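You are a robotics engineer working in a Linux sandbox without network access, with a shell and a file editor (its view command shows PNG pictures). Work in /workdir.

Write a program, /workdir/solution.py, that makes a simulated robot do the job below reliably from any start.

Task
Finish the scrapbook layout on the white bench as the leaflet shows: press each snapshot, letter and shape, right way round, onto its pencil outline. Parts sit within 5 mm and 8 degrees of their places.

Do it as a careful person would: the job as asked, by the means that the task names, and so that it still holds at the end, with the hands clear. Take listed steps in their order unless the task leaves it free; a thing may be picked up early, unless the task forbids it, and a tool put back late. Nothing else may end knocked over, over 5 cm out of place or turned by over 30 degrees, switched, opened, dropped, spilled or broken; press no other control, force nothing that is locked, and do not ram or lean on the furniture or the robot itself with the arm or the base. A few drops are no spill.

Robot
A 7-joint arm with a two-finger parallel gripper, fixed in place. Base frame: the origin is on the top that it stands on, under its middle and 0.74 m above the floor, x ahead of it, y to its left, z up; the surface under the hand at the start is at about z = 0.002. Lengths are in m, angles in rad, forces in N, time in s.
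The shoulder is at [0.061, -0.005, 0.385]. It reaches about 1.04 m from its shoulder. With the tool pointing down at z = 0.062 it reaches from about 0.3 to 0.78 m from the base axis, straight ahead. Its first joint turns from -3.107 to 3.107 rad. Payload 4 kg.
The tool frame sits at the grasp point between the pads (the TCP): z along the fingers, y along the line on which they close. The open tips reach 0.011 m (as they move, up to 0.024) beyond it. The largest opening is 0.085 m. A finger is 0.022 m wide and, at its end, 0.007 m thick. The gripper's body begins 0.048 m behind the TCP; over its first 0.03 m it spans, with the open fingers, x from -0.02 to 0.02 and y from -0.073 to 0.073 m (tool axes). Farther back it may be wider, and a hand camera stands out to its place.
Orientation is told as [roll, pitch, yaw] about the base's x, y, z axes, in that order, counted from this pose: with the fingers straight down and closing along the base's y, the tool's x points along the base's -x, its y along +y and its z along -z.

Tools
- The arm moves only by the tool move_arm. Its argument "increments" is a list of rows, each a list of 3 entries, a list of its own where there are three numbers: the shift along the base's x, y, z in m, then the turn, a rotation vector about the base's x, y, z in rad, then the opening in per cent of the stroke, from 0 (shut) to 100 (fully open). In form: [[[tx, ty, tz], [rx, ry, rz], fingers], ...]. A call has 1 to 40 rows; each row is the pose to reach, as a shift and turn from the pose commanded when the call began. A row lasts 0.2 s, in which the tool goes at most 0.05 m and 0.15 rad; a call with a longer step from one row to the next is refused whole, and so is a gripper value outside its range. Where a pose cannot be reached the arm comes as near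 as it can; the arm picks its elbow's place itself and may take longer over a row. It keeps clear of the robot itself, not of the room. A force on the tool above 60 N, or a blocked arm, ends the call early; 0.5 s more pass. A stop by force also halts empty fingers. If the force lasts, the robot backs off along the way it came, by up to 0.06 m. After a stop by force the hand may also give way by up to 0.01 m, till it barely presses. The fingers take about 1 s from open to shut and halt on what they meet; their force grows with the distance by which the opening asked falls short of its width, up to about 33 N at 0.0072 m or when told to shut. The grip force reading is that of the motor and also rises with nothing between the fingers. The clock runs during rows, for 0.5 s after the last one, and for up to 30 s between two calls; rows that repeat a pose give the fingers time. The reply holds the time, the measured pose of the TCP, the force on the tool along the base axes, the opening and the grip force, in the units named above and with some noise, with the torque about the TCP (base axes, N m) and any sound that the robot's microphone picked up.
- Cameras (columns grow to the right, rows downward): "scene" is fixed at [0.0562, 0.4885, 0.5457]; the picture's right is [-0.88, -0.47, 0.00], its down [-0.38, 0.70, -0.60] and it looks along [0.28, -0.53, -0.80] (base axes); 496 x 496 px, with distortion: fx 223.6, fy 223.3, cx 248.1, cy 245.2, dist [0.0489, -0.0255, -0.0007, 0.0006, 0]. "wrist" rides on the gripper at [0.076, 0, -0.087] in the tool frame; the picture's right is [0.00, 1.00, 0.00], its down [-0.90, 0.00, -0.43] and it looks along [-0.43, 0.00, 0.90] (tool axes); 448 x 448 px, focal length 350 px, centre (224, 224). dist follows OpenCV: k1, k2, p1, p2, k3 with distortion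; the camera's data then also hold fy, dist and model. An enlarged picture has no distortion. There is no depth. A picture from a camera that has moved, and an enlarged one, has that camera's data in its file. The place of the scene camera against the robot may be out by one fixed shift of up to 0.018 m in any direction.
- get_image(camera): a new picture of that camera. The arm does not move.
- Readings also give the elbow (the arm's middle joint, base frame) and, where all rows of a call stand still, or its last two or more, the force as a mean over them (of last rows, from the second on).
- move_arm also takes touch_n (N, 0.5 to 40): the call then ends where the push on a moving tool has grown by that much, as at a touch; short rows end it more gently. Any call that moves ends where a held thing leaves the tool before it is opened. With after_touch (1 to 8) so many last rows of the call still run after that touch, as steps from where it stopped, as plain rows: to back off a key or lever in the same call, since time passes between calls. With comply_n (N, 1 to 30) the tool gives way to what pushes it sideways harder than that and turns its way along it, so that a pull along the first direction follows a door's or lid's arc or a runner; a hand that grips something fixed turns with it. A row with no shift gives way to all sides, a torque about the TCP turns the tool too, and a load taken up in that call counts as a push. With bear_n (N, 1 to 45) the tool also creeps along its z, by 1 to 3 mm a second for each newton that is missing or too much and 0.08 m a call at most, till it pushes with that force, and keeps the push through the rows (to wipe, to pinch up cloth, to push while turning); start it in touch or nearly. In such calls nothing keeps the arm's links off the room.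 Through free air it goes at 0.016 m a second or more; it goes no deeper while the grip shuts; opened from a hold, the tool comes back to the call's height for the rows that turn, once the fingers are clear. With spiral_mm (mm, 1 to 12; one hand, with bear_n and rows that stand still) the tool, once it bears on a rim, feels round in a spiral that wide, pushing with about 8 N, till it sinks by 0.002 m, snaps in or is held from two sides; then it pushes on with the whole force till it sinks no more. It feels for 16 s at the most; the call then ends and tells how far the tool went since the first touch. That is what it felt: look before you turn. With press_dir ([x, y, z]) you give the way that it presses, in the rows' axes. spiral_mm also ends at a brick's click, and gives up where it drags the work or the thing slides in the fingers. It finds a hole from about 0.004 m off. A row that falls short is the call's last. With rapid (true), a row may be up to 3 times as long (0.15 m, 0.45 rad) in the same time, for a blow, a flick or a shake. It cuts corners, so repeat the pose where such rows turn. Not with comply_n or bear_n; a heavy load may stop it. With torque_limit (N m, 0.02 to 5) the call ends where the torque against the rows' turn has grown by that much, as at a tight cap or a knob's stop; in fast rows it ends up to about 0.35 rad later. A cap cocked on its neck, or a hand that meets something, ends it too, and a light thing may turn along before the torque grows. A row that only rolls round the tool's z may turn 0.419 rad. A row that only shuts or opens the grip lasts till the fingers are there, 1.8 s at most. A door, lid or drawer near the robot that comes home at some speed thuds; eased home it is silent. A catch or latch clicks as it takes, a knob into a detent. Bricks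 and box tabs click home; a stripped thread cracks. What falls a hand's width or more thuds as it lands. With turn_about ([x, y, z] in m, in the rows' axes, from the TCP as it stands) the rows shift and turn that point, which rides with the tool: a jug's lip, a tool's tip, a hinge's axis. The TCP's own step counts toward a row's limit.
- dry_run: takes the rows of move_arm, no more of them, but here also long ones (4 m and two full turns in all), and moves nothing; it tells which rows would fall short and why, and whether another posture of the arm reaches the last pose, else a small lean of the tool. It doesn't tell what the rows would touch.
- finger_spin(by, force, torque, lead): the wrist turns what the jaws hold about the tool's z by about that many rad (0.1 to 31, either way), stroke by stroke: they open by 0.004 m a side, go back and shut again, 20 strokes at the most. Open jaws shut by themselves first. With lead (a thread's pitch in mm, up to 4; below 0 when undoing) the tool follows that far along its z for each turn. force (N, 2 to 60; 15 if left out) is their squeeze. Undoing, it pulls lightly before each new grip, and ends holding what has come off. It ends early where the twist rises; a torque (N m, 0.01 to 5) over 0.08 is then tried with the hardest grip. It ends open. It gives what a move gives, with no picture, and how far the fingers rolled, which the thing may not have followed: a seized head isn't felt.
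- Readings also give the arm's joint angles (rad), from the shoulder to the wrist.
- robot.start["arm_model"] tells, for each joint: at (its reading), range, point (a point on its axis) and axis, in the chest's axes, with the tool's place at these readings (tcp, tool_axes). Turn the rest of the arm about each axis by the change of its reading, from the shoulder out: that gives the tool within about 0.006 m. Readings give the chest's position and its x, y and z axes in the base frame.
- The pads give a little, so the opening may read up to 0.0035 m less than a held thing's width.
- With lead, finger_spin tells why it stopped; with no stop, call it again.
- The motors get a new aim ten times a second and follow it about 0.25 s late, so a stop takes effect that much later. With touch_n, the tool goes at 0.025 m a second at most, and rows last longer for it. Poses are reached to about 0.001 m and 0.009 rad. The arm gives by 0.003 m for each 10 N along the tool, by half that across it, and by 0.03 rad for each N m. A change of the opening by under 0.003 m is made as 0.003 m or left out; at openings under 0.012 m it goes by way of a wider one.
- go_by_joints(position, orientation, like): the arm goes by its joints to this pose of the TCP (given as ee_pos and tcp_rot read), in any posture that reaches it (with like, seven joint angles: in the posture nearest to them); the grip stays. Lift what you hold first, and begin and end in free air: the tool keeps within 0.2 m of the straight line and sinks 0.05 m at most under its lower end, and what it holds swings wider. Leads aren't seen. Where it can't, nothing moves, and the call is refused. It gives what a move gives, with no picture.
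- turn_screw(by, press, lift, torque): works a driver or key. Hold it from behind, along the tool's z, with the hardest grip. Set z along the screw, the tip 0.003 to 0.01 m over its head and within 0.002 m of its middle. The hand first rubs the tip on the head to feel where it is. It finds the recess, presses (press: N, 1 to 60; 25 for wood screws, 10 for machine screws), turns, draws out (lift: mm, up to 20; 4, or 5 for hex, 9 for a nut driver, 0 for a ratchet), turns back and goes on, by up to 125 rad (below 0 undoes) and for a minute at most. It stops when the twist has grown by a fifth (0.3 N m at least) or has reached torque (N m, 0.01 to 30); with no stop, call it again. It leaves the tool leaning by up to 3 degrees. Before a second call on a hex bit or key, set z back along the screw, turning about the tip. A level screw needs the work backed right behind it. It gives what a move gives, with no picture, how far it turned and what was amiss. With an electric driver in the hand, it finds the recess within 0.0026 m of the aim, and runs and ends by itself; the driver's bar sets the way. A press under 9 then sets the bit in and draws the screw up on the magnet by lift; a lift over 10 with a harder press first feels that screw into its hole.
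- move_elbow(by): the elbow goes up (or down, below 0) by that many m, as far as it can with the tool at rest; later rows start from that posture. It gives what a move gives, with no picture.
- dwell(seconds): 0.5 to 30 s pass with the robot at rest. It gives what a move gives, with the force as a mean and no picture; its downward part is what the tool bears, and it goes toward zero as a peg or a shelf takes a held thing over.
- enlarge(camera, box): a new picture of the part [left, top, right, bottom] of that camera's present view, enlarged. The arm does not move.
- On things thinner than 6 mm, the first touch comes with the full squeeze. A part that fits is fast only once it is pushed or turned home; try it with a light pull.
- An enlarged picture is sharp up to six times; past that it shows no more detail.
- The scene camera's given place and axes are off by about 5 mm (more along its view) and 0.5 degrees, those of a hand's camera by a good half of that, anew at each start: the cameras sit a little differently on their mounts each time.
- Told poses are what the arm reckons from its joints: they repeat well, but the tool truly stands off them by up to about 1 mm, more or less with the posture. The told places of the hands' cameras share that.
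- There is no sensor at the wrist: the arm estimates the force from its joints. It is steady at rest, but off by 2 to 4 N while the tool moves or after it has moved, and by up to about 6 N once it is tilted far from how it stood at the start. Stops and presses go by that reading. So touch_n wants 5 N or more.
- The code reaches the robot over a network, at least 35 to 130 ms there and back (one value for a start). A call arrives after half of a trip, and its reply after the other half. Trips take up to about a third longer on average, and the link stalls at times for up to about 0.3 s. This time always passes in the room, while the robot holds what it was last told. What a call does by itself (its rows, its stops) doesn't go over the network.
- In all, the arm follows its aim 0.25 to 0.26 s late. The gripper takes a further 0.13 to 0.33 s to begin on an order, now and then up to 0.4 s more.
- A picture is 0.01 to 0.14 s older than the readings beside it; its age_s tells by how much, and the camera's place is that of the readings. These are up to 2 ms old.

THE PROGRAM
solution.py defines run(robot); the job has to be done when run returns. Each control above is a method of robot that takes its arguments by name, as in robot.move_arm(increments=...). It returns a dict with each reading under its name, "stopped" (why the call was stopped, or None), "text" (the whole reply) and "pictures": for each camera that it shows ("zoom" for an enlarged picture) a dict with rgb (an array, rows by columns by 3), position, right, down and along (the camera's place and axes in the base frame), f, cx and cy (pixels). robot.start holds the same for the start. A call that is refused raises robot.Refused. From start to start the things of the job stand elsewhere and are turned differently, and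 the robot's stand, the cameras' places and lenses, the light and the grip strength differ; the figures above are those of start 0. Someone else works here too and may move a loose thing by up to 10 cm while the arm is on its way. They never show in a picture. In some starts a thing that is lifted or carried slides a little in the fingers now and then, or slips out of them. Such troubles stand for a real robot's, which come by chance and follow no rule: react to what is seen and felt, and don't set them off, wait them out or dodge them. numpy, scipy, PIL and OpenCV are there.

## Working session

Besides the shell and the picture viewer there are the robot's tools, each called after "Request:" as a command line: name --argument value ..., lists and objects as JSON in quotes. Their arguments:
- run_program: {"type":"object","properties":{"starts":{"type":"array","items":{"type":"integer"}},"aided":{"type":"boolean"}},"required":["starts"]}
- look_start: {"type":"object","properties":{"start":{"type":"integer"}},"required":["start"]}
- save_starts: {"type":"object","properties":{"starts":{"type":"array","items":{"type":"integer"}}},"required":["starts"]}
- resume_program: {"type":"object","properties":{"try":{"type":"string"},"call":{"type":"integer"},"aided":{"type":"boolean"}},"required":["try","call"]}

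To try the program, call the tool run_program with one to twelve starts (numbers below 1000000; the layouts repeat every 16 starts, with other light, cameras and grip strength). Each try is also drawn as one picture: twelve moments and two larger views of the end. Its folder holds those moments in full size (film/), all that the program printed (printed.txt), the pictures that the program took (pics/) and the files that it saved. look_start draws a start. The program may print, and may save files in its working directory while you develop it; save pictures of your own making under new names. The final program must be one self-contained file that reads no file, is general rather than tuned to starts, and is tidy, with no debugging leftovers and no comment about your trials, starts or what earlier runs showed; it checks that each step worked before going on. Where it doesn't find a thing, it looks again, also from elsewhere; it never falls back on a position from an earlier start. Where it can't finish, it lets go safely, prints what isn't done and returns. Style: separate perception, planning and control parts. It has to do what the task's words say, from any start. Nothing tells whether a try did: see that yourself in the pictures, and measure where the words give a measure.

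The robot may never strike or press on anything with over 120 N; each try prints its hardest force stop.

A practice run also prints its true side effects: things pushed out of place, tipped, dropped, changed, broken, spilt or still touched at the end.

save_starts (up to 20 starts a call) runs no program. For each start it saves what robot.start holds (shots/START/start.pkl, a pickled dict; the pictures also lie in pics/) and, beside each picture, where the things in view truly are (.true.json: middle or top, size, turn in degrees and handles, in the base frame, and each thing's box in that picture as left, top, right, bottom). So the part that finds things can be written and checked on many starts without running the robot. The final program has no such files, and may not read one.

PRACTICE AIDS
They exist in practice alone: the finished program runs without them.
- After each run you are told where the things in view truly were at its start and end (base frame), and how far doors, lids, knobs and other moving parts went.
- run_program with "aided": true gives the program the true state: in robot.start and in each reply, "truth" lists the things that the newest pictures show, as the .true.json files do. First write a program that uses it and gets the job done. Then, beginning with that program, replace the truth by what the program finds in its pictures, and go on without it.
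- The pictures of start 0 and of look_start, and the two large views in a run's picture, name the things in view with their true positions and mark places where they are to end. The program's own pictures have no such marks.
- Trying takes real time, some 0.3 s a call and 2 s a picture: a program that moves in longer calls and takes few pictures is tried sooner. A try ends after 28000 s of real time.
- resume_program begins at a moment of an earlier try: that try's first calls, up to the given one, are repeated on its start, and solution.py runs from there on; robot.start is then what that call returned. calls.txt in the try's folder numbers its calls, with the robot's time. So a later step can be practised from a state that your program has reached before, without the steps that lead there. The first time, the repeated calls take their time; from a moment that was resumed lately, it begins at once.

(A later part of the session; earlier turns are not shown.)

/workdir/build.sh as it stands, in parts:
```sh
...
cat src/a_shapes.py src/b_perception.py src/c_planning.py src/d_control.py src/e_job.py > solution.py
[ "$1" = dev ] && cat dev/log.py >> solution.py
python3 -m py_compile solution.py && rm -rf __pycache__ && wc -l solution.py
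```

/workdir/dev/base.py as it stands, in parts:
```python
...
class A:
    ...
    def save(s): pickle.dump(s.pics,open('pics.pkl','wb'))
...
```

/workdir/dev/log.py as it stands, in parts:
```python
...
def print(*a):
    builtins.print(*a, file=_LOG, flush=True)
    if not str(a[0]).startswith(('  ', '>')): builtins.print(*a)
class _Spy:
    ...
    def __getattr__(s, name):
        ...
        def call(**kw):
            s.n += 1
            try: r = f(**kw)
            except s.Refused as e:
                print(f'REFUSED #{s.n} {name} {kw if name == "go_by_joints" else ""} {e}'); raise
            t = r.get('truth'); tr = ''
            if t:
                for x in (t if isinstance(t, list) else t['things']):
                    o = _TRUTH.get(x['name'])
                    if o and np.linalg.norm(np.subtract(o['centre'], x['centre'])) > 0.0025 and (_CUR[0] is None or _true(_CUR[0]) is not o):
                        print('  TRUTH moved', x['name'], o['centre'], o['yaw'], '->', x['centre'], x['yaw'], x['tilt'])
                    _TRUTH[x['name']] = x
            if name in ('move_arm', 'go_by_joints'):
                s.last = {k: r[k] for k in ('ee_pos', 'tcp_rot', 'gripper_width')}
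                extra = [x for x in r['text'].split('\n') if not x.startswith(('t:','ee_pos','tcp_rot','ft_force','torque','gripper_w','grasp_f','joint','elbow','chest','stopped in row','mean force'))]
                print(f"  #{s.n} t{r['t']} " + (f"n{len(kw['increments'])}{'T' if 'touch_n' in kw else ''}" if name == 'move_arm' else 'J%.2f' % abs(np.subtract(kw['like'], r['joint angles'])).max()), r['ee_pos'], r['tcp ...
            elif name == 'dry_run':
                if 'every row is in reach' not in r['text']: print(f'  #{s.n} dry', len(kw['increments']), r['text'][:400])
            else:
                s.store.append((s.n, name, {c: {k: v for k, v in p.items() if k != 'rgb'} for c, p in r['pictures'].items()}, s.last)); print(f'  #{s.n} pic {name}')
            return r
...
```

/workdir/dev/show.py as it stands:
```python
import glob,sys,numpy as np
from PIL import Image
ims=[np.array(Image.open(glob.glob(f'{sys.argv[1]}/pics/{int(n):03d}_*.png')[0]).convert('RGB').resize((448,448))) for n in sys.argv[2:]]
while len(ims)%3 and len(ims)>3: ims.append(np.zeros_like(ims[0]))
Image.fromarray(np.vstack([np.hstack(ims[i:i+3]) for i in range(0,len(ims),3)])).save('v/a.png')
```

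```bash
cd /workdir && python3 dev/show.py runs/011_start1 171 179 185 188 && grep -h 'upper arm' runs/011_start5/log.txt | head -1 | cut -c150-600; grep -n 'TRUTH moved' runs/011_start*/log.txt | cut -c1-170 | head -30
```

```text
Traceback (most recent call last):
  File "/workdir/dev/show.py", line 3, in <module>
    ims=[np.array(Image.open(glob.glob(f'{sys.argv[1]}/pics/{int(n):03d}_*.png')[0]).convert('RGB').resize((448,448))) for n in sys.argv[2:]]
                             ~~~~~~~~~~~~~~~~~~~~~~~~~~~~~~~~~~~~~~~~~~~~~~~~~~~^^^
IndexError: list index out of range
```

View /workdir/v/a.png

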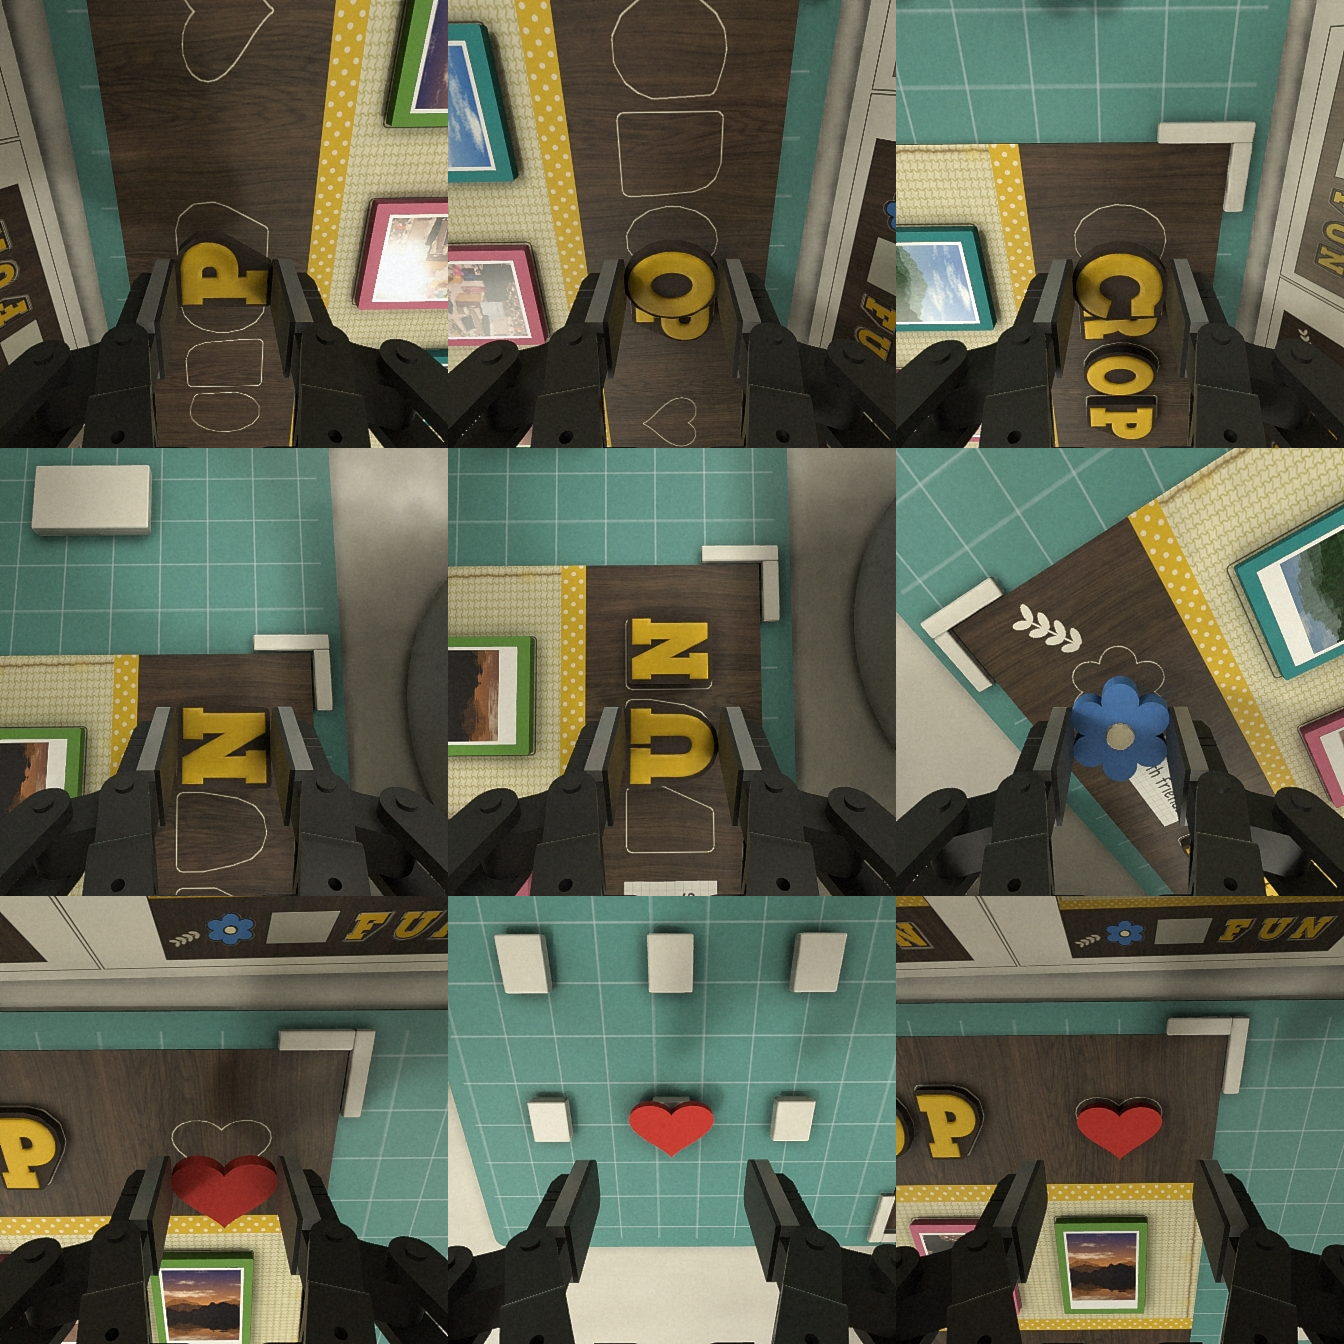

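View /workdir/runs/011_start5/film.png

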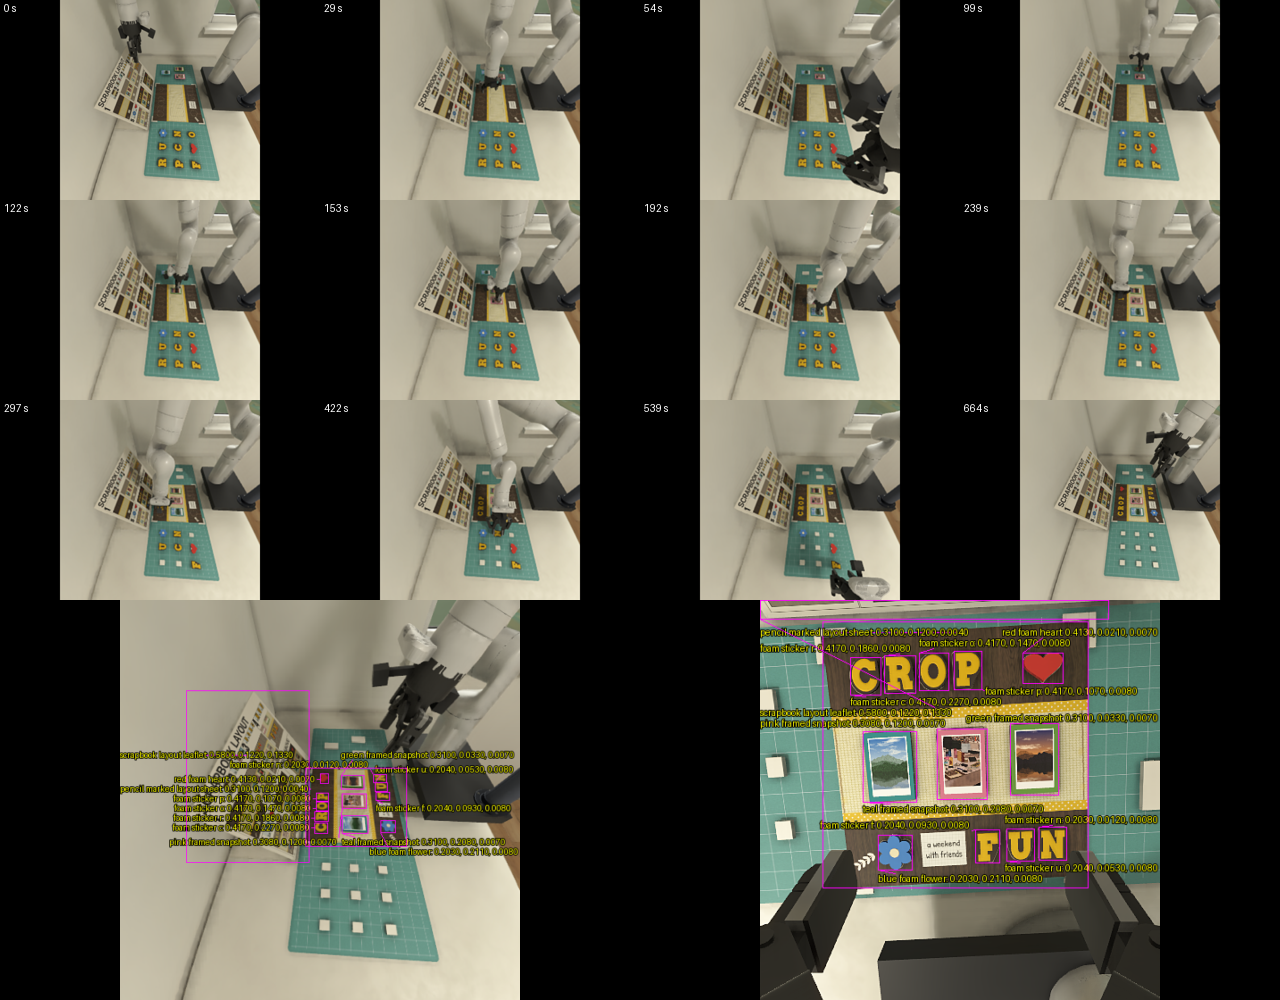

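```bash
cd /workdir && ls runs/011_start1/pics | grep png | sed -n 60,80p | tr '\n' ' '; echo; sed -n 165,186p runs/011_start1/calls.txt | cut -c1-100 | tr '\n' ';'; echo; grep -h 'upper arm' runs/011_start5/log.txt | head -1 | cut -c150-600; grep -n 'TRUTH moved' runs/011_start*/log.txt | cut -c6-170 | head -20
```

```text
218_wrist.png 219_zoom.png 220_zoom.png 222_wrist.png 223_zoom.png 224_zoom.png 228_wrist.png 229_zoom.png 230_zoom.png 231_zoom.png 234_wrist.png 235_zoom.png 236_zoom.png 237_zoom.png 240_wrist.png 241_zoom.png 242_zoom.png 243_zoom.png 247_wrist.png 248_zoom.png 249_zoom.png 
165 226.5 s get_image;166 228.3 s enlarge;167 228.8 s enlarge;168 229.3 s enlarge;169 236.0 s go_by_joints;170 237.0 s move_arm;171 237.1 s get_image;172 237.4 s dry_run;173 238.6 s move_arm;174 240.3 s move_arm;175 242.1 s move_arm;176 243.3 s move_arm;177 244.7 s move_arm;178 248.7 s move_arm;179 248.8 s get_image;180 250.2 s move_arm;181 252.0 s move_arm;182 253.2 s move_arm;183 254.4 s move_arm;184 255.6 s move_arm;185 255.7 s get_image;186 258.8 s go_by_joints;
3 stopped in row 17: the arm was blocked (upper arm on something outside ['the upper arm leant on something, up to 91 N', 'hardest press of base, trunk or arm so far: 90 N', 'stops so far: 1'] T
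```

```bash
cd /workdir && ls runs/011_start1/pics | grep png | sed -n 40,60p | tr '\n' ' '; ls runs/011_start1/pics | grep -c png; ls runs/011_start1/film; python3 dev/show.py runs/011_start1 188 && cp v/a.png v/b.png
```

```text
105_wrist.png 115_wrist.png 121_wrist.png 134_wrist.png 138_wrist.png 153_wrist.png 154_zoom.png 157_wrist.png 158_zoom.png 163_wrist.png 172_wrist.png 178_wrist.png 189_wrist.png 193_wrist.png 194_zoom.png 195_zoom.png 196_zoom.png 199_wrist.png 208_wrist.png 215_wrist.png 218_wrist.png 477
00_0s.png
01_41s.png
02_84s.png
03_121s.png
04_169s.png
05_239s.png
06_337s.png
07_471s.png
08_643s.png
09_753s.png
10_885s.png
11_1006s.pngTraceback (most recent call last):
  File "/workdir/dev/show.py", line 3, in <module>
    ims=[np.array(Image.open(glob.glob(f'{sys.argv[1]}/pics/{int(n):03d}_*.png')[0]).convert('RGB').resize((448,448))) for n in sys.argv[2:]]
                             ~~~~~~~~~~~~~~~~~~~~~~~~~~~~~~~~~~~~~~~~~~~~~~~~~~~^^^
IndexError: list index out of range
```

View /workdir/runs/011_start1/film.png

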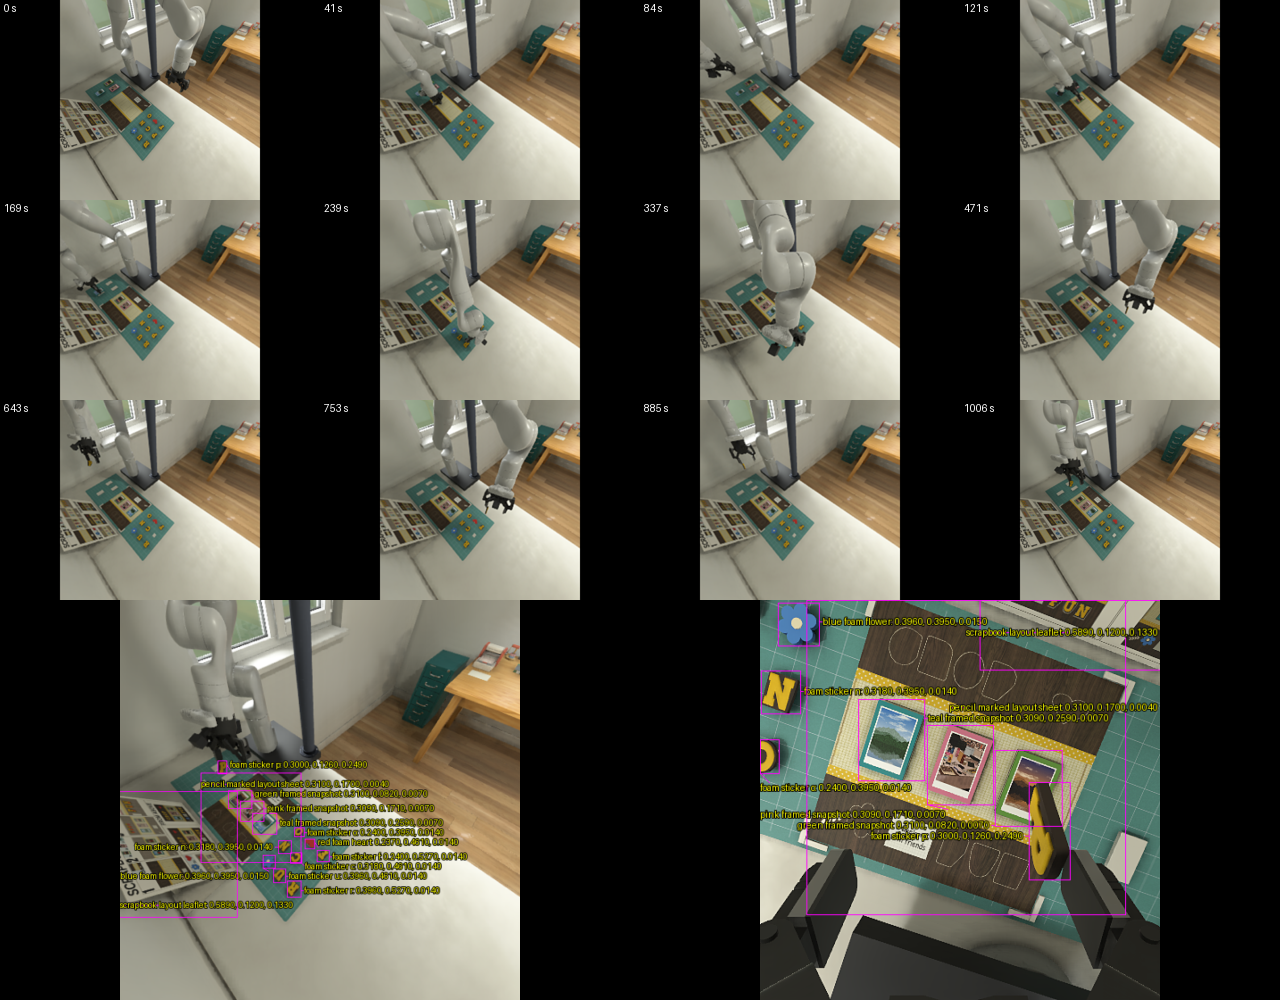

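```bash
cd /workdir && python3 - <<'EOF'
p='dev/log.py'; s=open(p).read()
s=s.replace("print(f'  #{s.n} pic {name}')","print(f'  #{s.n} pic {name}'); cv2.imwrite(f'p{s.n:04d}.png', list(r['pictures'].values())[0]['rgb'][..., ::-1])")
s=s.replace("print(f'REFUSED #{s.n}","print(f'  REFUSED #{s.n}")
open(p,'w').write(s)
EOF
cat > dev/show.py <<'EOF'
import sys,numpy as np
from PIL import Image
ims=[np.array(Image.open(f'{sys.argv[1]}/p{int(n):04d}.png').convert('RGB').resize((448,448))) for n in sys.argv[2:]]
while len(ims)%3 and len(ims)>3: ims.append(np.zeros_like(ims[0]))
Image.fromarray(np.vstack([np.hstack(ims[i:i+3]) for i in range(0,len(ims),3)])).save('v/a.png')
EOF
cat > dev/x1.py <<'EOF'
import numpy as np
def run(robot):
    def go(w, dz=0.0, n=3):
        r = robot.move_arm(increments=[[[0,0,dz],[0,0,0],100*w/85]]*n)
        return f"{r['t']:.1f} w{r['gripper_width']*1e3:.1f} f{r['grasp_force']:.1f}" + (' STOP' if r['stopped'] else '')
    for k in range(4):
        print('direct', go(35), go(35), go(35), '|', go(52))
    for k in range(3):
        print('twostep', go(42), go(35), go(35), '|', go(52))
    for k in range(3):
        print('deeper', go(35), go(31), go(27), go(27), '|', go(52))
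    for dz in (0.001, 0.001, 0.001, 0.001):
        go(52, dz)
        for k in range(3):
            print('up', go(35), go(35), '|', go(52))
EOF
cp dev/x1.py solution.py
```

```text
(no output)
```

Request:
resume_program --try "011_start1" --call 174 --aided true

```text
start 1: the program ran to its end; ended at 365 s after 83 calls; force stops 0; side effects: none; picture: runs/012_start1/film.png
truly, at the start (base frame, m): foam sticker c middle [0.318, 0.461, 0.014], turned -90.0 degrees; foam sticker r middle [0.396, 0.527, 0.014], turned -90.0 degrees; foam sticker o middle [0.24, 0.395, 0.014], turned -90.0 degrees; foam sticker p middle [0.318, 0.527, 0.014], turned -90.0 degrees; foam sticker f middle [0.24, 0.527, 0.014], turned -90.0 degrees; foam sticker u middle [0.396, 0.461, 0.014], turned -90.0 degrees; foam sticker n middle [0.318, 0.395, 0.014], turned -90.0 degrees; teal framed snapshot middle [0.39, -0.112, 0.014], turned -90.0 degrees; pink framed snapshot middle [0.27, -0.065, 0.014], turned -90.0 degrees; green framed snapshot middle [0.27, -0.16, 0.014], turned -90.0 degrees; red foam heart middle [0.237, 0.461, 0.014], turned -90.0 degrees; blue foam flower middle [0.396, 0.395, 0.015], turned -90.0 degrees
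truly, at the end (base frame, m): foam sticker c middle [0.318, 0.461, 0.014], turned -90.0 degrees; foam sticker r middle [0.396, 0.527, 0.014], turned -90.0 degrees; foam sticker p middle [0.316, 0.532, 0.014], turned -97.0 degrees; foam sticker f middle [0.24, 0.527, 0.014], turned -90.0 degrees; foam sticker u middle [0.396, 0.461, 0.014], turned -90.0 degrees; teal framed snapshot middle [0.309, 0.259, 0.007], turned -90.0 degrees; pink framed snapshot middle [0.309, 0.171, 0.007], turned -90.0 degrees; green framed snapshot middle [0.31, 0.082, 0.007], turned -90.0 degrees; red foam heart middle [0.237, 0.461, 0.014], turned -90.0 degrees; blue foam flower middle [0.396, 0.395, 0.015], turned -90.0 degrees; pencil marked layout sheet middle [0.31, 0.17, 0.004], turned -90.0 degrees
direct 242.1 w40.5 f17.5 243.3 w40.5 f17.5 244.5 w40.5 f17.6 | 246.1 w52.5 f0.0
direct 247.7 w37.2 f5.7 248.9 w37.2 f4.8 250.0 w37.2 f4.9 | 251.8 w52.5 f0.2
direct 253.8 w37.2 f5.1 255.1 w37.2 f3.9 256.2 w37.2 f4.3 | 257.8 w52.8 f0.0
direct 259.6 w36.3 f5.2 260.8 w36.3 f5.1 262.0 w36.3 f4.7 | 263.6 w51.9 f0.3
twostep 265.1 w42.0 f0.0 266.7 w36.3 f4.3 267.9 w36.3 f4.5 | 269.5 w51.9 f0.1
twostep 271.1 w42.0 f0.0 272.8 w36.3 f4.2 274.0 w36.3 f4.7 | 275.6 w51.9 f0.0
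twostep 277.2 w42.0 f0.2 278.8 w36.3 f4.6 280.0 w36.3 f4.0 | 281.6 w51.9 f0.1
deeper 283.2 w36.3 f4.4 284.7 w33.6 f8.9 286.1 w31.5 f15.7 287.3 w31.5 f15.9 | 289.1 w52.8 f0.0
deeper 290.9 w36.3 f4.7 292.5 w33.6 f9.3 294.1 w31.5 f16.1 295.3 w31.5 f15.9 | 296.9 w51.6 f0.1
deeper 298.6 w36.0 f4.4 300.2 w33.6 f9.4 301.8 w31.5 f16.0 303.0 w31.5 f16.0 | 304.6 w52.5 f0.1
up 307.4 w36.9 f4.3 309.1 w33.6 f22.6 | 310.6 w52.8 f0.0
up 312.2 w36.9 f6.7 313.4 w36.9 f6.5 | 315.0 w51.9 f0.1
up 316.5 w36.9 f6.0 317.7 w36.9 f5.2 | 319.3 w52.5 f0.0
up 322.3 w37.2 f5.0 323.4 w37.2 f5.9 | 325.0 w51.9 f0.1
up 326.9 w36.9 f6.3 328.1 w36.9 f6.9 | 329.7 w52.5 f0.0
up 331.5 w37.2 f5.5 332.6 w37.2 f5.6 | 334.4 w52.8 f0.0
up 337.2 w36.9 f6.1 338.4 w36.9 f5.9 | 340.2 w51.9 f0.0
up 341.8 w36.9 f5.8 342.9 w36.9 f5.5 | 344.7 w52.5 f0.0
up 346.5 w37.2 f5.4 347.7 w37.2 f4.6 | 349.3 w52.5 f0.0
up 352.3 w37.2 f4.7 353.4 w37.2 f4.4 | 355.2 w52.8 f0.1
up 357.4 w36.9 f5.9 358.6 w36.9 f5.5 | 360.2 w51.9 f0.0
up 361.9 w36.9 f5.5 363.1 w36.9 f5.2 | 364.7 w52.5 f0.0
```

```bash
cd /workdir && cat > dev/x1.py <<'EOF'
import numpy as np, cv2
def run(robot):
    k = [0]
    def go(w, d=(0,0,0), n=3, **kw):
        r = robot.move_arm(increments=[[[x*min(1,(i+1)/max(1,n-1)) for x in d],[0,0,0],100*w/85] for i in range(n)], **kw)
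        print(f"{r['t']:.1f}", r['ee_pos'], r['ft_force'], f"w{r['gripper_width']*1e3:.1f} f{r['grasp_force']:.1f}", r['stopped'] or '')
    def pic():
        r = robot.get_image(camera='wrist'); k[0] += 1
        cv2.imwrite(f'p{k[0]:04d}.png', r['pictures']['wrist']['rgb'][..., ::-1])
        t = r['truth']; t = t if isinstance(t, list) else t['things']
        print('  pic', k[0], [(x['centre'], x['yaw'], x['tilt']) for x in t if x['name'].endswith('sticker p')])
    pic(); go(52); pic(); go(52, (0,0,0.015)); pic(); go(52, (0,0,0.04)); pic()
    go(0); go(0); pic(); go(52); pic()
    go(52, (0,0,-0.035), n=10, touch_n=6); pic(); go(52, (0,0,-0.015), n=6, touch_n=6); pic(); go(52, (0,0,0.05), n=4); pic()
EOF
cp dev/x1.py solution.py
```

```text
(no output)
```

Request:
resume_program --try "011_start1" --call 181 --aided true

```text
start 1: the program ran to its end; ended at 268 s after 18 calls; force stops 0; side effects: none; picture: runs/013_start1/film.png
truly, at the start (base frame, m): foam sticker c middle [0.318, 0.461, 0.014], turned -90.0 degrees; foam sticker r middle [0.396, 0.527, 0.014], turned -90.0 degrees; foam sticker o middle [0.24, 0.395, 0.014], turned -90.0 degrees; foam sticker p middle [0.318, 0.527, 0.014], turned -90.0 degrees; foam sticker f middle [0.24, 0.527, 0.014], turned -90.0 degrees; foam sticker u middle [0.396, 0.461, 0.014], turned -90.0 degrees; foam sticker n middle [0.318, 0.395, 0.014], turned -90.0 degrees; teal framed snapshot middle [0.39, -0.112, 0.014], turned -90.0 degrees; pink framed snapshot middle [0.27, -0.065, 0.014], turned -90.0 degrees; green framed snapshot middle [0.27, -0.16, 0.014], turned -90.0 degrees; red foam heart middle [0.237, 0.461, 0.014], turned -90.0 degrees; blue foam flower middle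 [0.396, 0.395, 0.015], turned -90.0 degrees
truly, at the end (base frame, m): foam sticker c middle [0.318, 0.461, 0.014], turned -90.0 degrees; foam sticker r middle [0.396, 0.527, 0.014], turned -90.0 degrees; foam sticker o middle [0.24, 0.395, 0.014], turned -90.0 degrees; foam sticker p middle [0.421, 0.16, 0.008], turned -93.0 degrees; foam sticker f middle [0.24, 0.527, 0.014], turned -90.0 degrees; foam sticker u middle [0.396, 0.461, 0.014], turned -90.0 degrees; foam sticker n middle [0.318, 0.395, 0.014], turned -90.0 degrees; teal framed snapshot middle [0.309, 0.259, 0.007], turned -90.0 degrees; pink framed snapshot middle [0.309, 0.171, 0.007], turned -90.0 degrees; green framed snapshot middle [0.31, 0.082, 0.007], turned -90.0 degrees; red foam heart middle [0.237, 0.461, 0.014], turned -90.0 degrees; blue foam flower middle [0.396, 0.395, 0.015], turned -90.0 degrees; pencil marked layout sheet middle [0.31, 0.17, 0.004], turned -90.0 degrees; scrapbook layout leaflet middle [0.589, 0.12, 0.133], turned -90.0 degrees
  pic 1 [([0.416, 0.159, 0.01], -90.0, 0)]
254.0 [0.4161, 0.1629, 0.0267] [1.1, 1.0, -1.0] w52.5 f0.1 
  pic 2 [([0.421, 0.16, 0.008], -93.0, 0)]
255.3 [0.4163, 0.1629, 0.0419] [0.9, -1.3, 1.3] w52.5 f0.0 
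  pic 3 [([0.421, 0.16, 0.008], -93.0, 0)]
256.6 [0.4163, 0.1629, 0.082] [1.1, 0.0, 1.1] w52.5 f0.0 
  pic 4 [([0.421, 0.16, 0.008], -93.0, 0)]
258.7 [0.4163, 0.163, 0.0818] [1.1, 0.1, 1.3] w0.0 f35.5 
259.9 [0.4163, 0.163, 0.0818] [1.2, 0.0, 1.2] w0.0 f35.7 
  pic 5 [([0.421, 0.16, 0.008], -93.0, 0)]
262.1 [0.4163, 0.163, 0.0818] [1.1, 0.1, 1.2] w51.9 f0.0 
  pic 6 [([0.421, 0.16, 0.008], -93.0, 0)]
264.9 [0.4164, 0.163, 0.0467] [2.7, -0.5, 1.9] w51.9 f0.0 
  pic 7 [([0.421, 0.16, 0.008], -93.0, 0)]
266.7 [0.4162, 0.1627, 0.0318] [2.2, 0.2, 1.1] w51.9 f0.0 
  pic 8 [([0.421, 0.16, 0.008], -93.0, 0)]
268.2 [0.4163, 0.1627, 0.0819] [2.6, -0.5, -0.4] w51.9 f0.1 
  pic 9 [([0.421, 0.16, 0.008], -93.0, 0)]
```

```bash
cd /workdir && ls && wc -l src/* dev/* && cat build.sh && cat src/a_shapes.py
```

```text
build.sh
dev
old
pics
runs
shots
solution.py
src
start0
v
     262 src/a_shapes.py
     232 src/b_perception.py
     331 src/c_planning.py
     156 src/d_control.py
     394 src/e_job.py
      58 dev/base.py
      51 dev/cal0.py
      29 dev/e1.py
      28 dev/e2.py
      48 dev/e3.py
      60 dev/e4.py
     415 dev/glyphs.pkl
      33 dev/kin.py
       3 dev/lg.sh
      75 dev/log.py
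       2 dev/m0.npy
      54 dev/model0.py
      57 dev/model1.py
     364 dev/outlines.pkl
   80560 dev/sheet.npy
       5 dev/show.py
      24 dev/t1.py
      13 dev/t2.py
      19 dev/t3.py
      31 dev/t4.py
      27 dev/t5.py
      20 dev/t6.py
      14 dev/x1.py
   83365 total
#!/bin/sh
cd /workdir
cat src/a_shapes.py src/b_perception.py src/c_planning.py src/d_control.py src/e_job.py > solution.py
[ "$1" = dev ] && cat dev/log.py >> solution.py
python3 -m py_compile solution.py && rm -rf __pycache__ && wc -l solution.py
"""Finish the scrapbook layout: lay and press each part onto its pencil outline.

The file has five parts: what the things look like, perception, planning, control, and the job.
Lengths are in m and angles in rad, except where a drawing is given in mm.

A flat thing's pose is [x, y, z, yaw, tilt_x, tilt_y]: the middle of its face, the direction of its
u axis (to the right as one reads it; v is up), and a tilt about the base's x and y axes.
The hand's pose is [x, y, z, yaw, lean]: the TCP, a turn about the vertical, and a lean about the
closing axis that raises the camera's side.
"""
import itertools
from collections import namedtuple
from dataclasses import dataclass, field, replace

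import cv2
import numpy as np
from scipy.ndimage import gaussian_filter1d, map_coordinates
from scipy.optimize import least_squares
from scipy.spatial.transform import Rotation

MM = 0.001
TURN = 2 * np.pi


class Setback(Exception):
    """A step did not work; the message says what was seen or felt."""


class Obstacle(Setback):
    """The hand met something that was not known to be there."""


def wrapped(angle, period=TURN):
    return (angle + period / 2) % period - period / 2


def turned(points, angle):
    c, s = np.cos(angle), np.sin(angle)
    return np.asarray(points, float) @ np.array([[c, s], [-s, c]])


def level_pose(point, yaw):
    return np.array([*point[:3], yaw, 0.0, 0.0])


def axes_of(pose):
    """A flat thing's u axis, v axis and normal, as columns."""
    return cv2.Rodrigues(np.append(pose[4:], 0.0))[0] @ cv2.Rodrigues(np.array([0.0, 0.0, pose[3]]))[0]


def to_base(pose, points):
    """Points (u, v) on a flat thing, as (x, y, z) in the base frame."""
    return np.asarray(points) @ axes_of(pose)[:, :2].T + pose[:3]


def to_local(pose, points):
    """Points in the base frame, as (u, v) on a flat thing seen from above."""
    return turned(np.asarray(points)[..., :2] - pose[:2], -pose[3])


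def raised(pose, height):
    result = np.array(pose, float)
    result[2] += height
    return result


# ======================================================================================
# What the things look like
# ======================================================================================

def polygon(text):
    return MM * np.array([point.split(",") for point in text.split()], float)


def box(left, bottom, right, top):
    return MM * np.array([[left, bottom], [right, bottom], [right, top], [left, top]], float)


def oval(width, height):
    angles = np.linspace(0, TURN, 40, endpoint=False)
    return MM / 2 * np.column_stack([width * np.cos(angles), height * np.sin(angles)])


def petals(radius):
    """Six round petals of this radius (mm), one of them pointing up."""
    angles = np.linspace(0, TURN, 96, endpoint=False)
    aside = wrapped(angles - TURN / 4, TURN / 6)
    reach = 14.5 * np.cos(aside) + np.sqrt(radius ** 2 - (14.5 * np.sin(aside)) ** 2)
    return MM * reach[:, None] * np.column_stack([np.cos(angles), np.sin(angles)])


def mirrored(right_half):
    return np.vstack([right_half, right_half[-2:0:-1] * [-1, 1]])


def hull(points, margin):
    """The convex hull of the points, grown by a margin (mm)."""
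    cloud = (points[:, None] + oval(2 * margin, 2 * margin)).reshape(-1, 2) / MM
    ring = cv2.approxPolyDP(cv2.convexHull(cloud.astype(np.float32)), 0.1, True)
    return MM * ring[:, 0].astype(float)


def border_points(rings, spacing):
    """Points along the borders of an area (its outer ring, then its holes), and normals out of it."""
    points, normals = [], []
    for index, ring in enumerate(rings):
        anticlockwise = cv2.contourArea((ring / MM).astype(np.float32), oriented=True) > 0
        sign = 1 if anticlockwise == (index == 0) else -1
        for start, side in zip(ring, np.roll(ring, -1, axis=0) - ring):
            length = np.linalg.norm(side)
            count = max(1, round(length / spacing))
            points += [start + side * (k + 0.5) / count for k in range(count)]
            normals += [sign * np.array([side[1], -side[0]]) / length] * count
    return np.array(points), np.array(normals)


# A tint turns a colour picture into a grey one in which the wanted colour is bright.
def tint(red, green, blue):
    return lambda rgb: rgb @ np.array([red, green, blue], np.float32)


def whiteness(rgb):
    return rgb.min(axis=-1)


YELLOW, RED, BLUE, GREEN = tint(0.5, 0.5, -1), tint(1, -1, 0), tint(-1, 0, 1), tint(0, 1, -1)
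LIGHT, DARK = tint(0.5, 0.4, 0.1), tint(-0.5, -0.4, -0.1)

# Within `region`, the area `bright` stands out in the tint.  Both are lists of rings.
Patch = namedtuple("Patch", "tint bright region")
# Places where the tint drops along the normal or, for a drawn line, peaks.
Edges = namedtuple("Edges", "tint points normals is_line")
# The fingers close through `centre`, along the direction `angle`, on this width.
Grip = namedtuple("Grip", "angle centre width penalty")


@dataclass(eq=False)
class Figure:
    """A flat thing as the cameras see it."""
    name: str
    patches: list
    edges: list
    symmetry: int = 1

    @property
    def radius(self):
        return max(np.linalg.norm(ring, axis=1).max() for p in self.patches for ring in p.region)


@dataclass(eq=False)
class Part(Figure):
    place: np.ndarray = None      # the middle of its pencil outline on the sheet
    outline: np.ndarray = None    # that outline, about its middle
    rim: np.ndarray = None        # the part's own footprint
    thickness: float = 0.007
    squeeze: float = 0.005        # by how much the fingers are told to close beyond its width
    grips: list = field(default_factory=list)


def squashed(part, grip, width):
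    """A part as it looks when the fingers have squeezed it to a width."""
    along = turned([1, 0], grip.angle)
    scale = np.eye(2) - max(1 - width / grip.width, 0) * np.outer(along, along)
    patches = [Patch(p.tint, *([ring @ scale for ring in rings] for rings in (p.bright, p.region)))
               for p in part.patches]
    return replace(part, patches=patches, edges=[e._replace(points=e.points @ scale) for e in part.edges])


def edges_of(colour, rings, spacing=1.2 * MM, is_line=False):
    return Edges(colour, *border_points(rings, spacing), is_line)


def grip(degrees, u, v, width, penalty=0.0):
    return Grip(np.radians(degrees), MM * np.array([u, v]), MM * width, penalty)


def snapshot(name, colour, u):
    """A photo with a white border, wide at the bottom, in a coloured frame."""
    frame, border, photo = box(-28, -41, 28, 41), box(-23, -35, 23, 35), box(-21.5, -26.2, 21.5, 33.5)
    patches = [Patch(colour, [frame, border], [frame, photo]), Patch(whiteness, [border, photo], [frame])]
    return Part(f"{name} snapshot", patches, [edges_of(whiteness, [border], 2 * MM)],
                place=MM * np.array([u, 0]), outline=box(-29, -42, 29, 42), rim=frame, thickness=0.006,
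                squeeze=0.0035, grips=[grip(0, 0, 0, 56), grip(0, 0, 18, 56, 0.5), grip(0, 0, -18, 56, 0.5)])


def letter(name, place, grip_u, grip_v, *glyph, symmetry=1):
    """A yellow glyph on a dark foam base.  Taken by its top and bottom, it fits between neighbours."""
    base = hull(glyph[0], 2)
    width = np.ptp(base[:, 0]) / MM
    return Part(f"letter {name}", [Patch(YELLOW, list(glyph), [base])], [edges_of(YELLOW, glyph)], symmetry,
                place=MM * np.array(place), outline=hull(glyph[0], 3), rim=base,
                grips=[grip(90, grip_u, 0, 40), grip(0, 0, grip_v, width, 1.0)])


def shape(name, colour, place, rings, outline, grips, symmetry=1):
    return Part(name, [Patch(colour, rings, [hull(rings[0], 3)])], [edges_of(colour, rings[:1])], symmetry,
                place=MM * np.array(place), outline=outline, rim=rings[0], thickness=0.0065, grips=grips)


SNAPSHOTS = [snapshot("green", GREEN, 88), snapshot("pink", RED, 0), snapshot("teal", BLUE, -88)]

TITLE = [
    letter("P", (11.4, 106.7), -5, 6,
           polygon("-13.4,18 -13.4,9.2 -10.4,9.2 -10.4,-9.2 -13.4,-9.2 -13.4,-18 1.5,-18 1.5,-9.2 -1.1,-9.2 "
                   "-1.1,-5.9 5.7,-5.1 8.1,-4.1 10.6,-2.1 12.1,0.2 13.3,4.1 13.5,7.8 12.7,11.1 9.7,15.1 "
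                   "5,17.6 2.3,18"),
           polygon("-1.1,9.1 1.6,9 3.3,7.9 3.8,5.5 2.9,3.9 0.8,3.1 -1.1,3.1")),
    letter("O", (-28.3, 106.7), 0, 0, oval(29, 36), oval(11.8, 17.2), symmetry=2),
    letter("R", (-68.3, 106.7), -4, -5,
           polygon("-14.4,18 -14.4,9.2 -11.5,9.2 -11.5,-9.2 -14.4,-9.2 -14.4,-18 0.1,-18 0.1,-9.2 -2.4,-9.2 "
                   "-2.4,-4.8 0.5,-5.1 1.8,-6.5 3.7,-18 14.4,-18 14.4,-8.8 11.7,-8.8 10.6,-3.8 9.4,-1.5 "
                   "12.2,2.6 12.9,6.1 12.4,10.7 10.6,14.2 8.1,16.4 4.3,17.9"),
           polygon("-2.4,9.1 0.8,9.1 2.5,8.5 3.4,7.2 3.1,5.1 1,4 -2.4,4")),
    letter("C", (-108.3, 106.7), 0.5, -1,
           polygon("-0.4,18 -3.5,17.3 -6.3,16 -10.8,11.9 -12.4,9.2 -13.8,5.5 -14.5,-1.4 -12.9,-8 -11.1,-11.5 "
                   "-9.3,-13.7 -6.6,-15.8 -4,-17.1 -1.2,-17.8 1.7,-18 6.3,-16.8 9.9,-14.4 13,-10.4 14.4,-6.1 "
                   "6.2,-3.5 4.8,-6.2 2.8,-8 0,-8.5 -1.7,-8 -3.9,-5.9 -5.2,-3 -5.6,0.6 -4.9,4 -2.8,7.2 "
                   "-1.4,8.2 0.6,8.6 3.5,7.8 6,4.9 13.4,4.9 13.4,14.8 8.5,14.8 4.8,17.3")),
]

SUBTITLE = [
    letter("N", (108.3, -106.7), 0, 10,
           polygon("-14.4,18 -14.4,9.2 -12.2,9.2 -12.2,-9.2 -14.4,-9.2 -14.4,-18 -2.2,-18 -2.2,-9.2 -4.4,-9.2 "
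                   "-4.4,-0.4 4.7,-18 12.3,-18 12.3,9.2 14.4,9.2 14.4,18 2.2,18 2.2,9.2 4.4,9.2 4.4,0.4 -4.7,18")),
    letter("U", (68.3, -106.7), 0, 12,
           polygon("-14.4,18 -14.4,9.2 -11.9,9.2 -11.8,-5.3 -11,-8.9 -9.6,-12.1 -6.7,-15.6 -3.2,-17.5 0.7,-18 "
                   "5.5,-16.6 9.4,-13 11.6,-7.7 12.2,-3.7 12.2,9.2 14.4,9.2 14.4,18 0.9,18 0.9,9.2 3.8,9.2 "
                   "3.9,-3.5 3,-7.2 1.8,-8.1 -0.4,-8.3 -2.4,-7.1 -3.4,-3.8 -3.4,9.2 -0.9,9.2 -0.9,18")),
    letter("F", (28.4, -106.7), -4, 9,
           polygon("-12.4,18 -12.4,8.5 -9.5,8.5 -9.5,-9.2 -12.4,-9.2 -12.4,-18 2.4,-18 2.4,-9.2 -0.6,-9.2 "
                   "-0.6,-4.9 5.4,-4.9 5.4,4 12.4,4 12.4,18"),
           box(-0.6, 4.5, 3.6, 8.4)),
]

SHAPES = [
    shape("flower", BLUE, (-89.6, -106.7), [petals(7.5), oval(12, 12)], petals(8.2),
          [grip(0, 0, 0, 40), grip(60, 0, 0, 40, 0.4), grip(120, 0, 0, 40, 0.4)], symmetry=6),
    shape("heart", RED, (99.4, 104.3),
          [mirrored(polygon("0,-15.3 2.3,-12.8 4.1,-11.2 13.6,-4.4 17.8,-0.7 19.6,1.2 21.3,4.1 21.9,7.1 21.3,9.9 "
                            "20,12 16.7,14.1 13.6,15.1 10.1,15.3 6.7,14.7 4.2,13.7 1.7,12 0,10.2"))],
          mirrored(polygon("0,-16.1 2.4,-13.9 6.3,-10.5 14.2,-4.9 17.6,-2 19.9,0.4 21.7,3.2 22.7,7 22.1,9.9 "
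                           "20.2,12.8 17.5,14.6 13.9,15.8 9.6,15.9 6,15.3 3.4,14 0,11.5")),
          [grip(0, 0, 7, 44), grip(90, 0, 0, 30.6, 0.6)]),
]

STEPS = [SNAPSHOTS, TITLE, SUBTITLE, SHAPES]    # steps 2 to 5 of the leaflet; step 1 is the sheet
PARTS = [part for step in STEPS for part in step]
LETTERS = TITLE + SUBTITLE


def layout_sheet():
    """Dark paper with a light band across it and a white card, on a teal mat."""
    paper, band, card = box(-152.4, -152.4, 152.4, 152.4), box(-152.4, -66, 152.4, 66), box(-56.6, -129, -0.6, -85)
    with_mat = box(-180, -152.4, 180, 152.4)
    patches = [Patch(LIGHT, [band, card], [with_mat]), Patch(RED, [paper], [with_mat])]
    edges = [edges_of(LIGHT, [band], 6 * MM), edges_of(LIGHT, [card], 3 * MM)]
    edges += [edges_of(DARK if part in SNAPSHOTS else LIGHT, [part.outline + part.place], 4 * MM, is_line=True)
              for part in PARTS]
    return Figure("layout sheet", patches, edges)


SHEET = layout_sheet()
```

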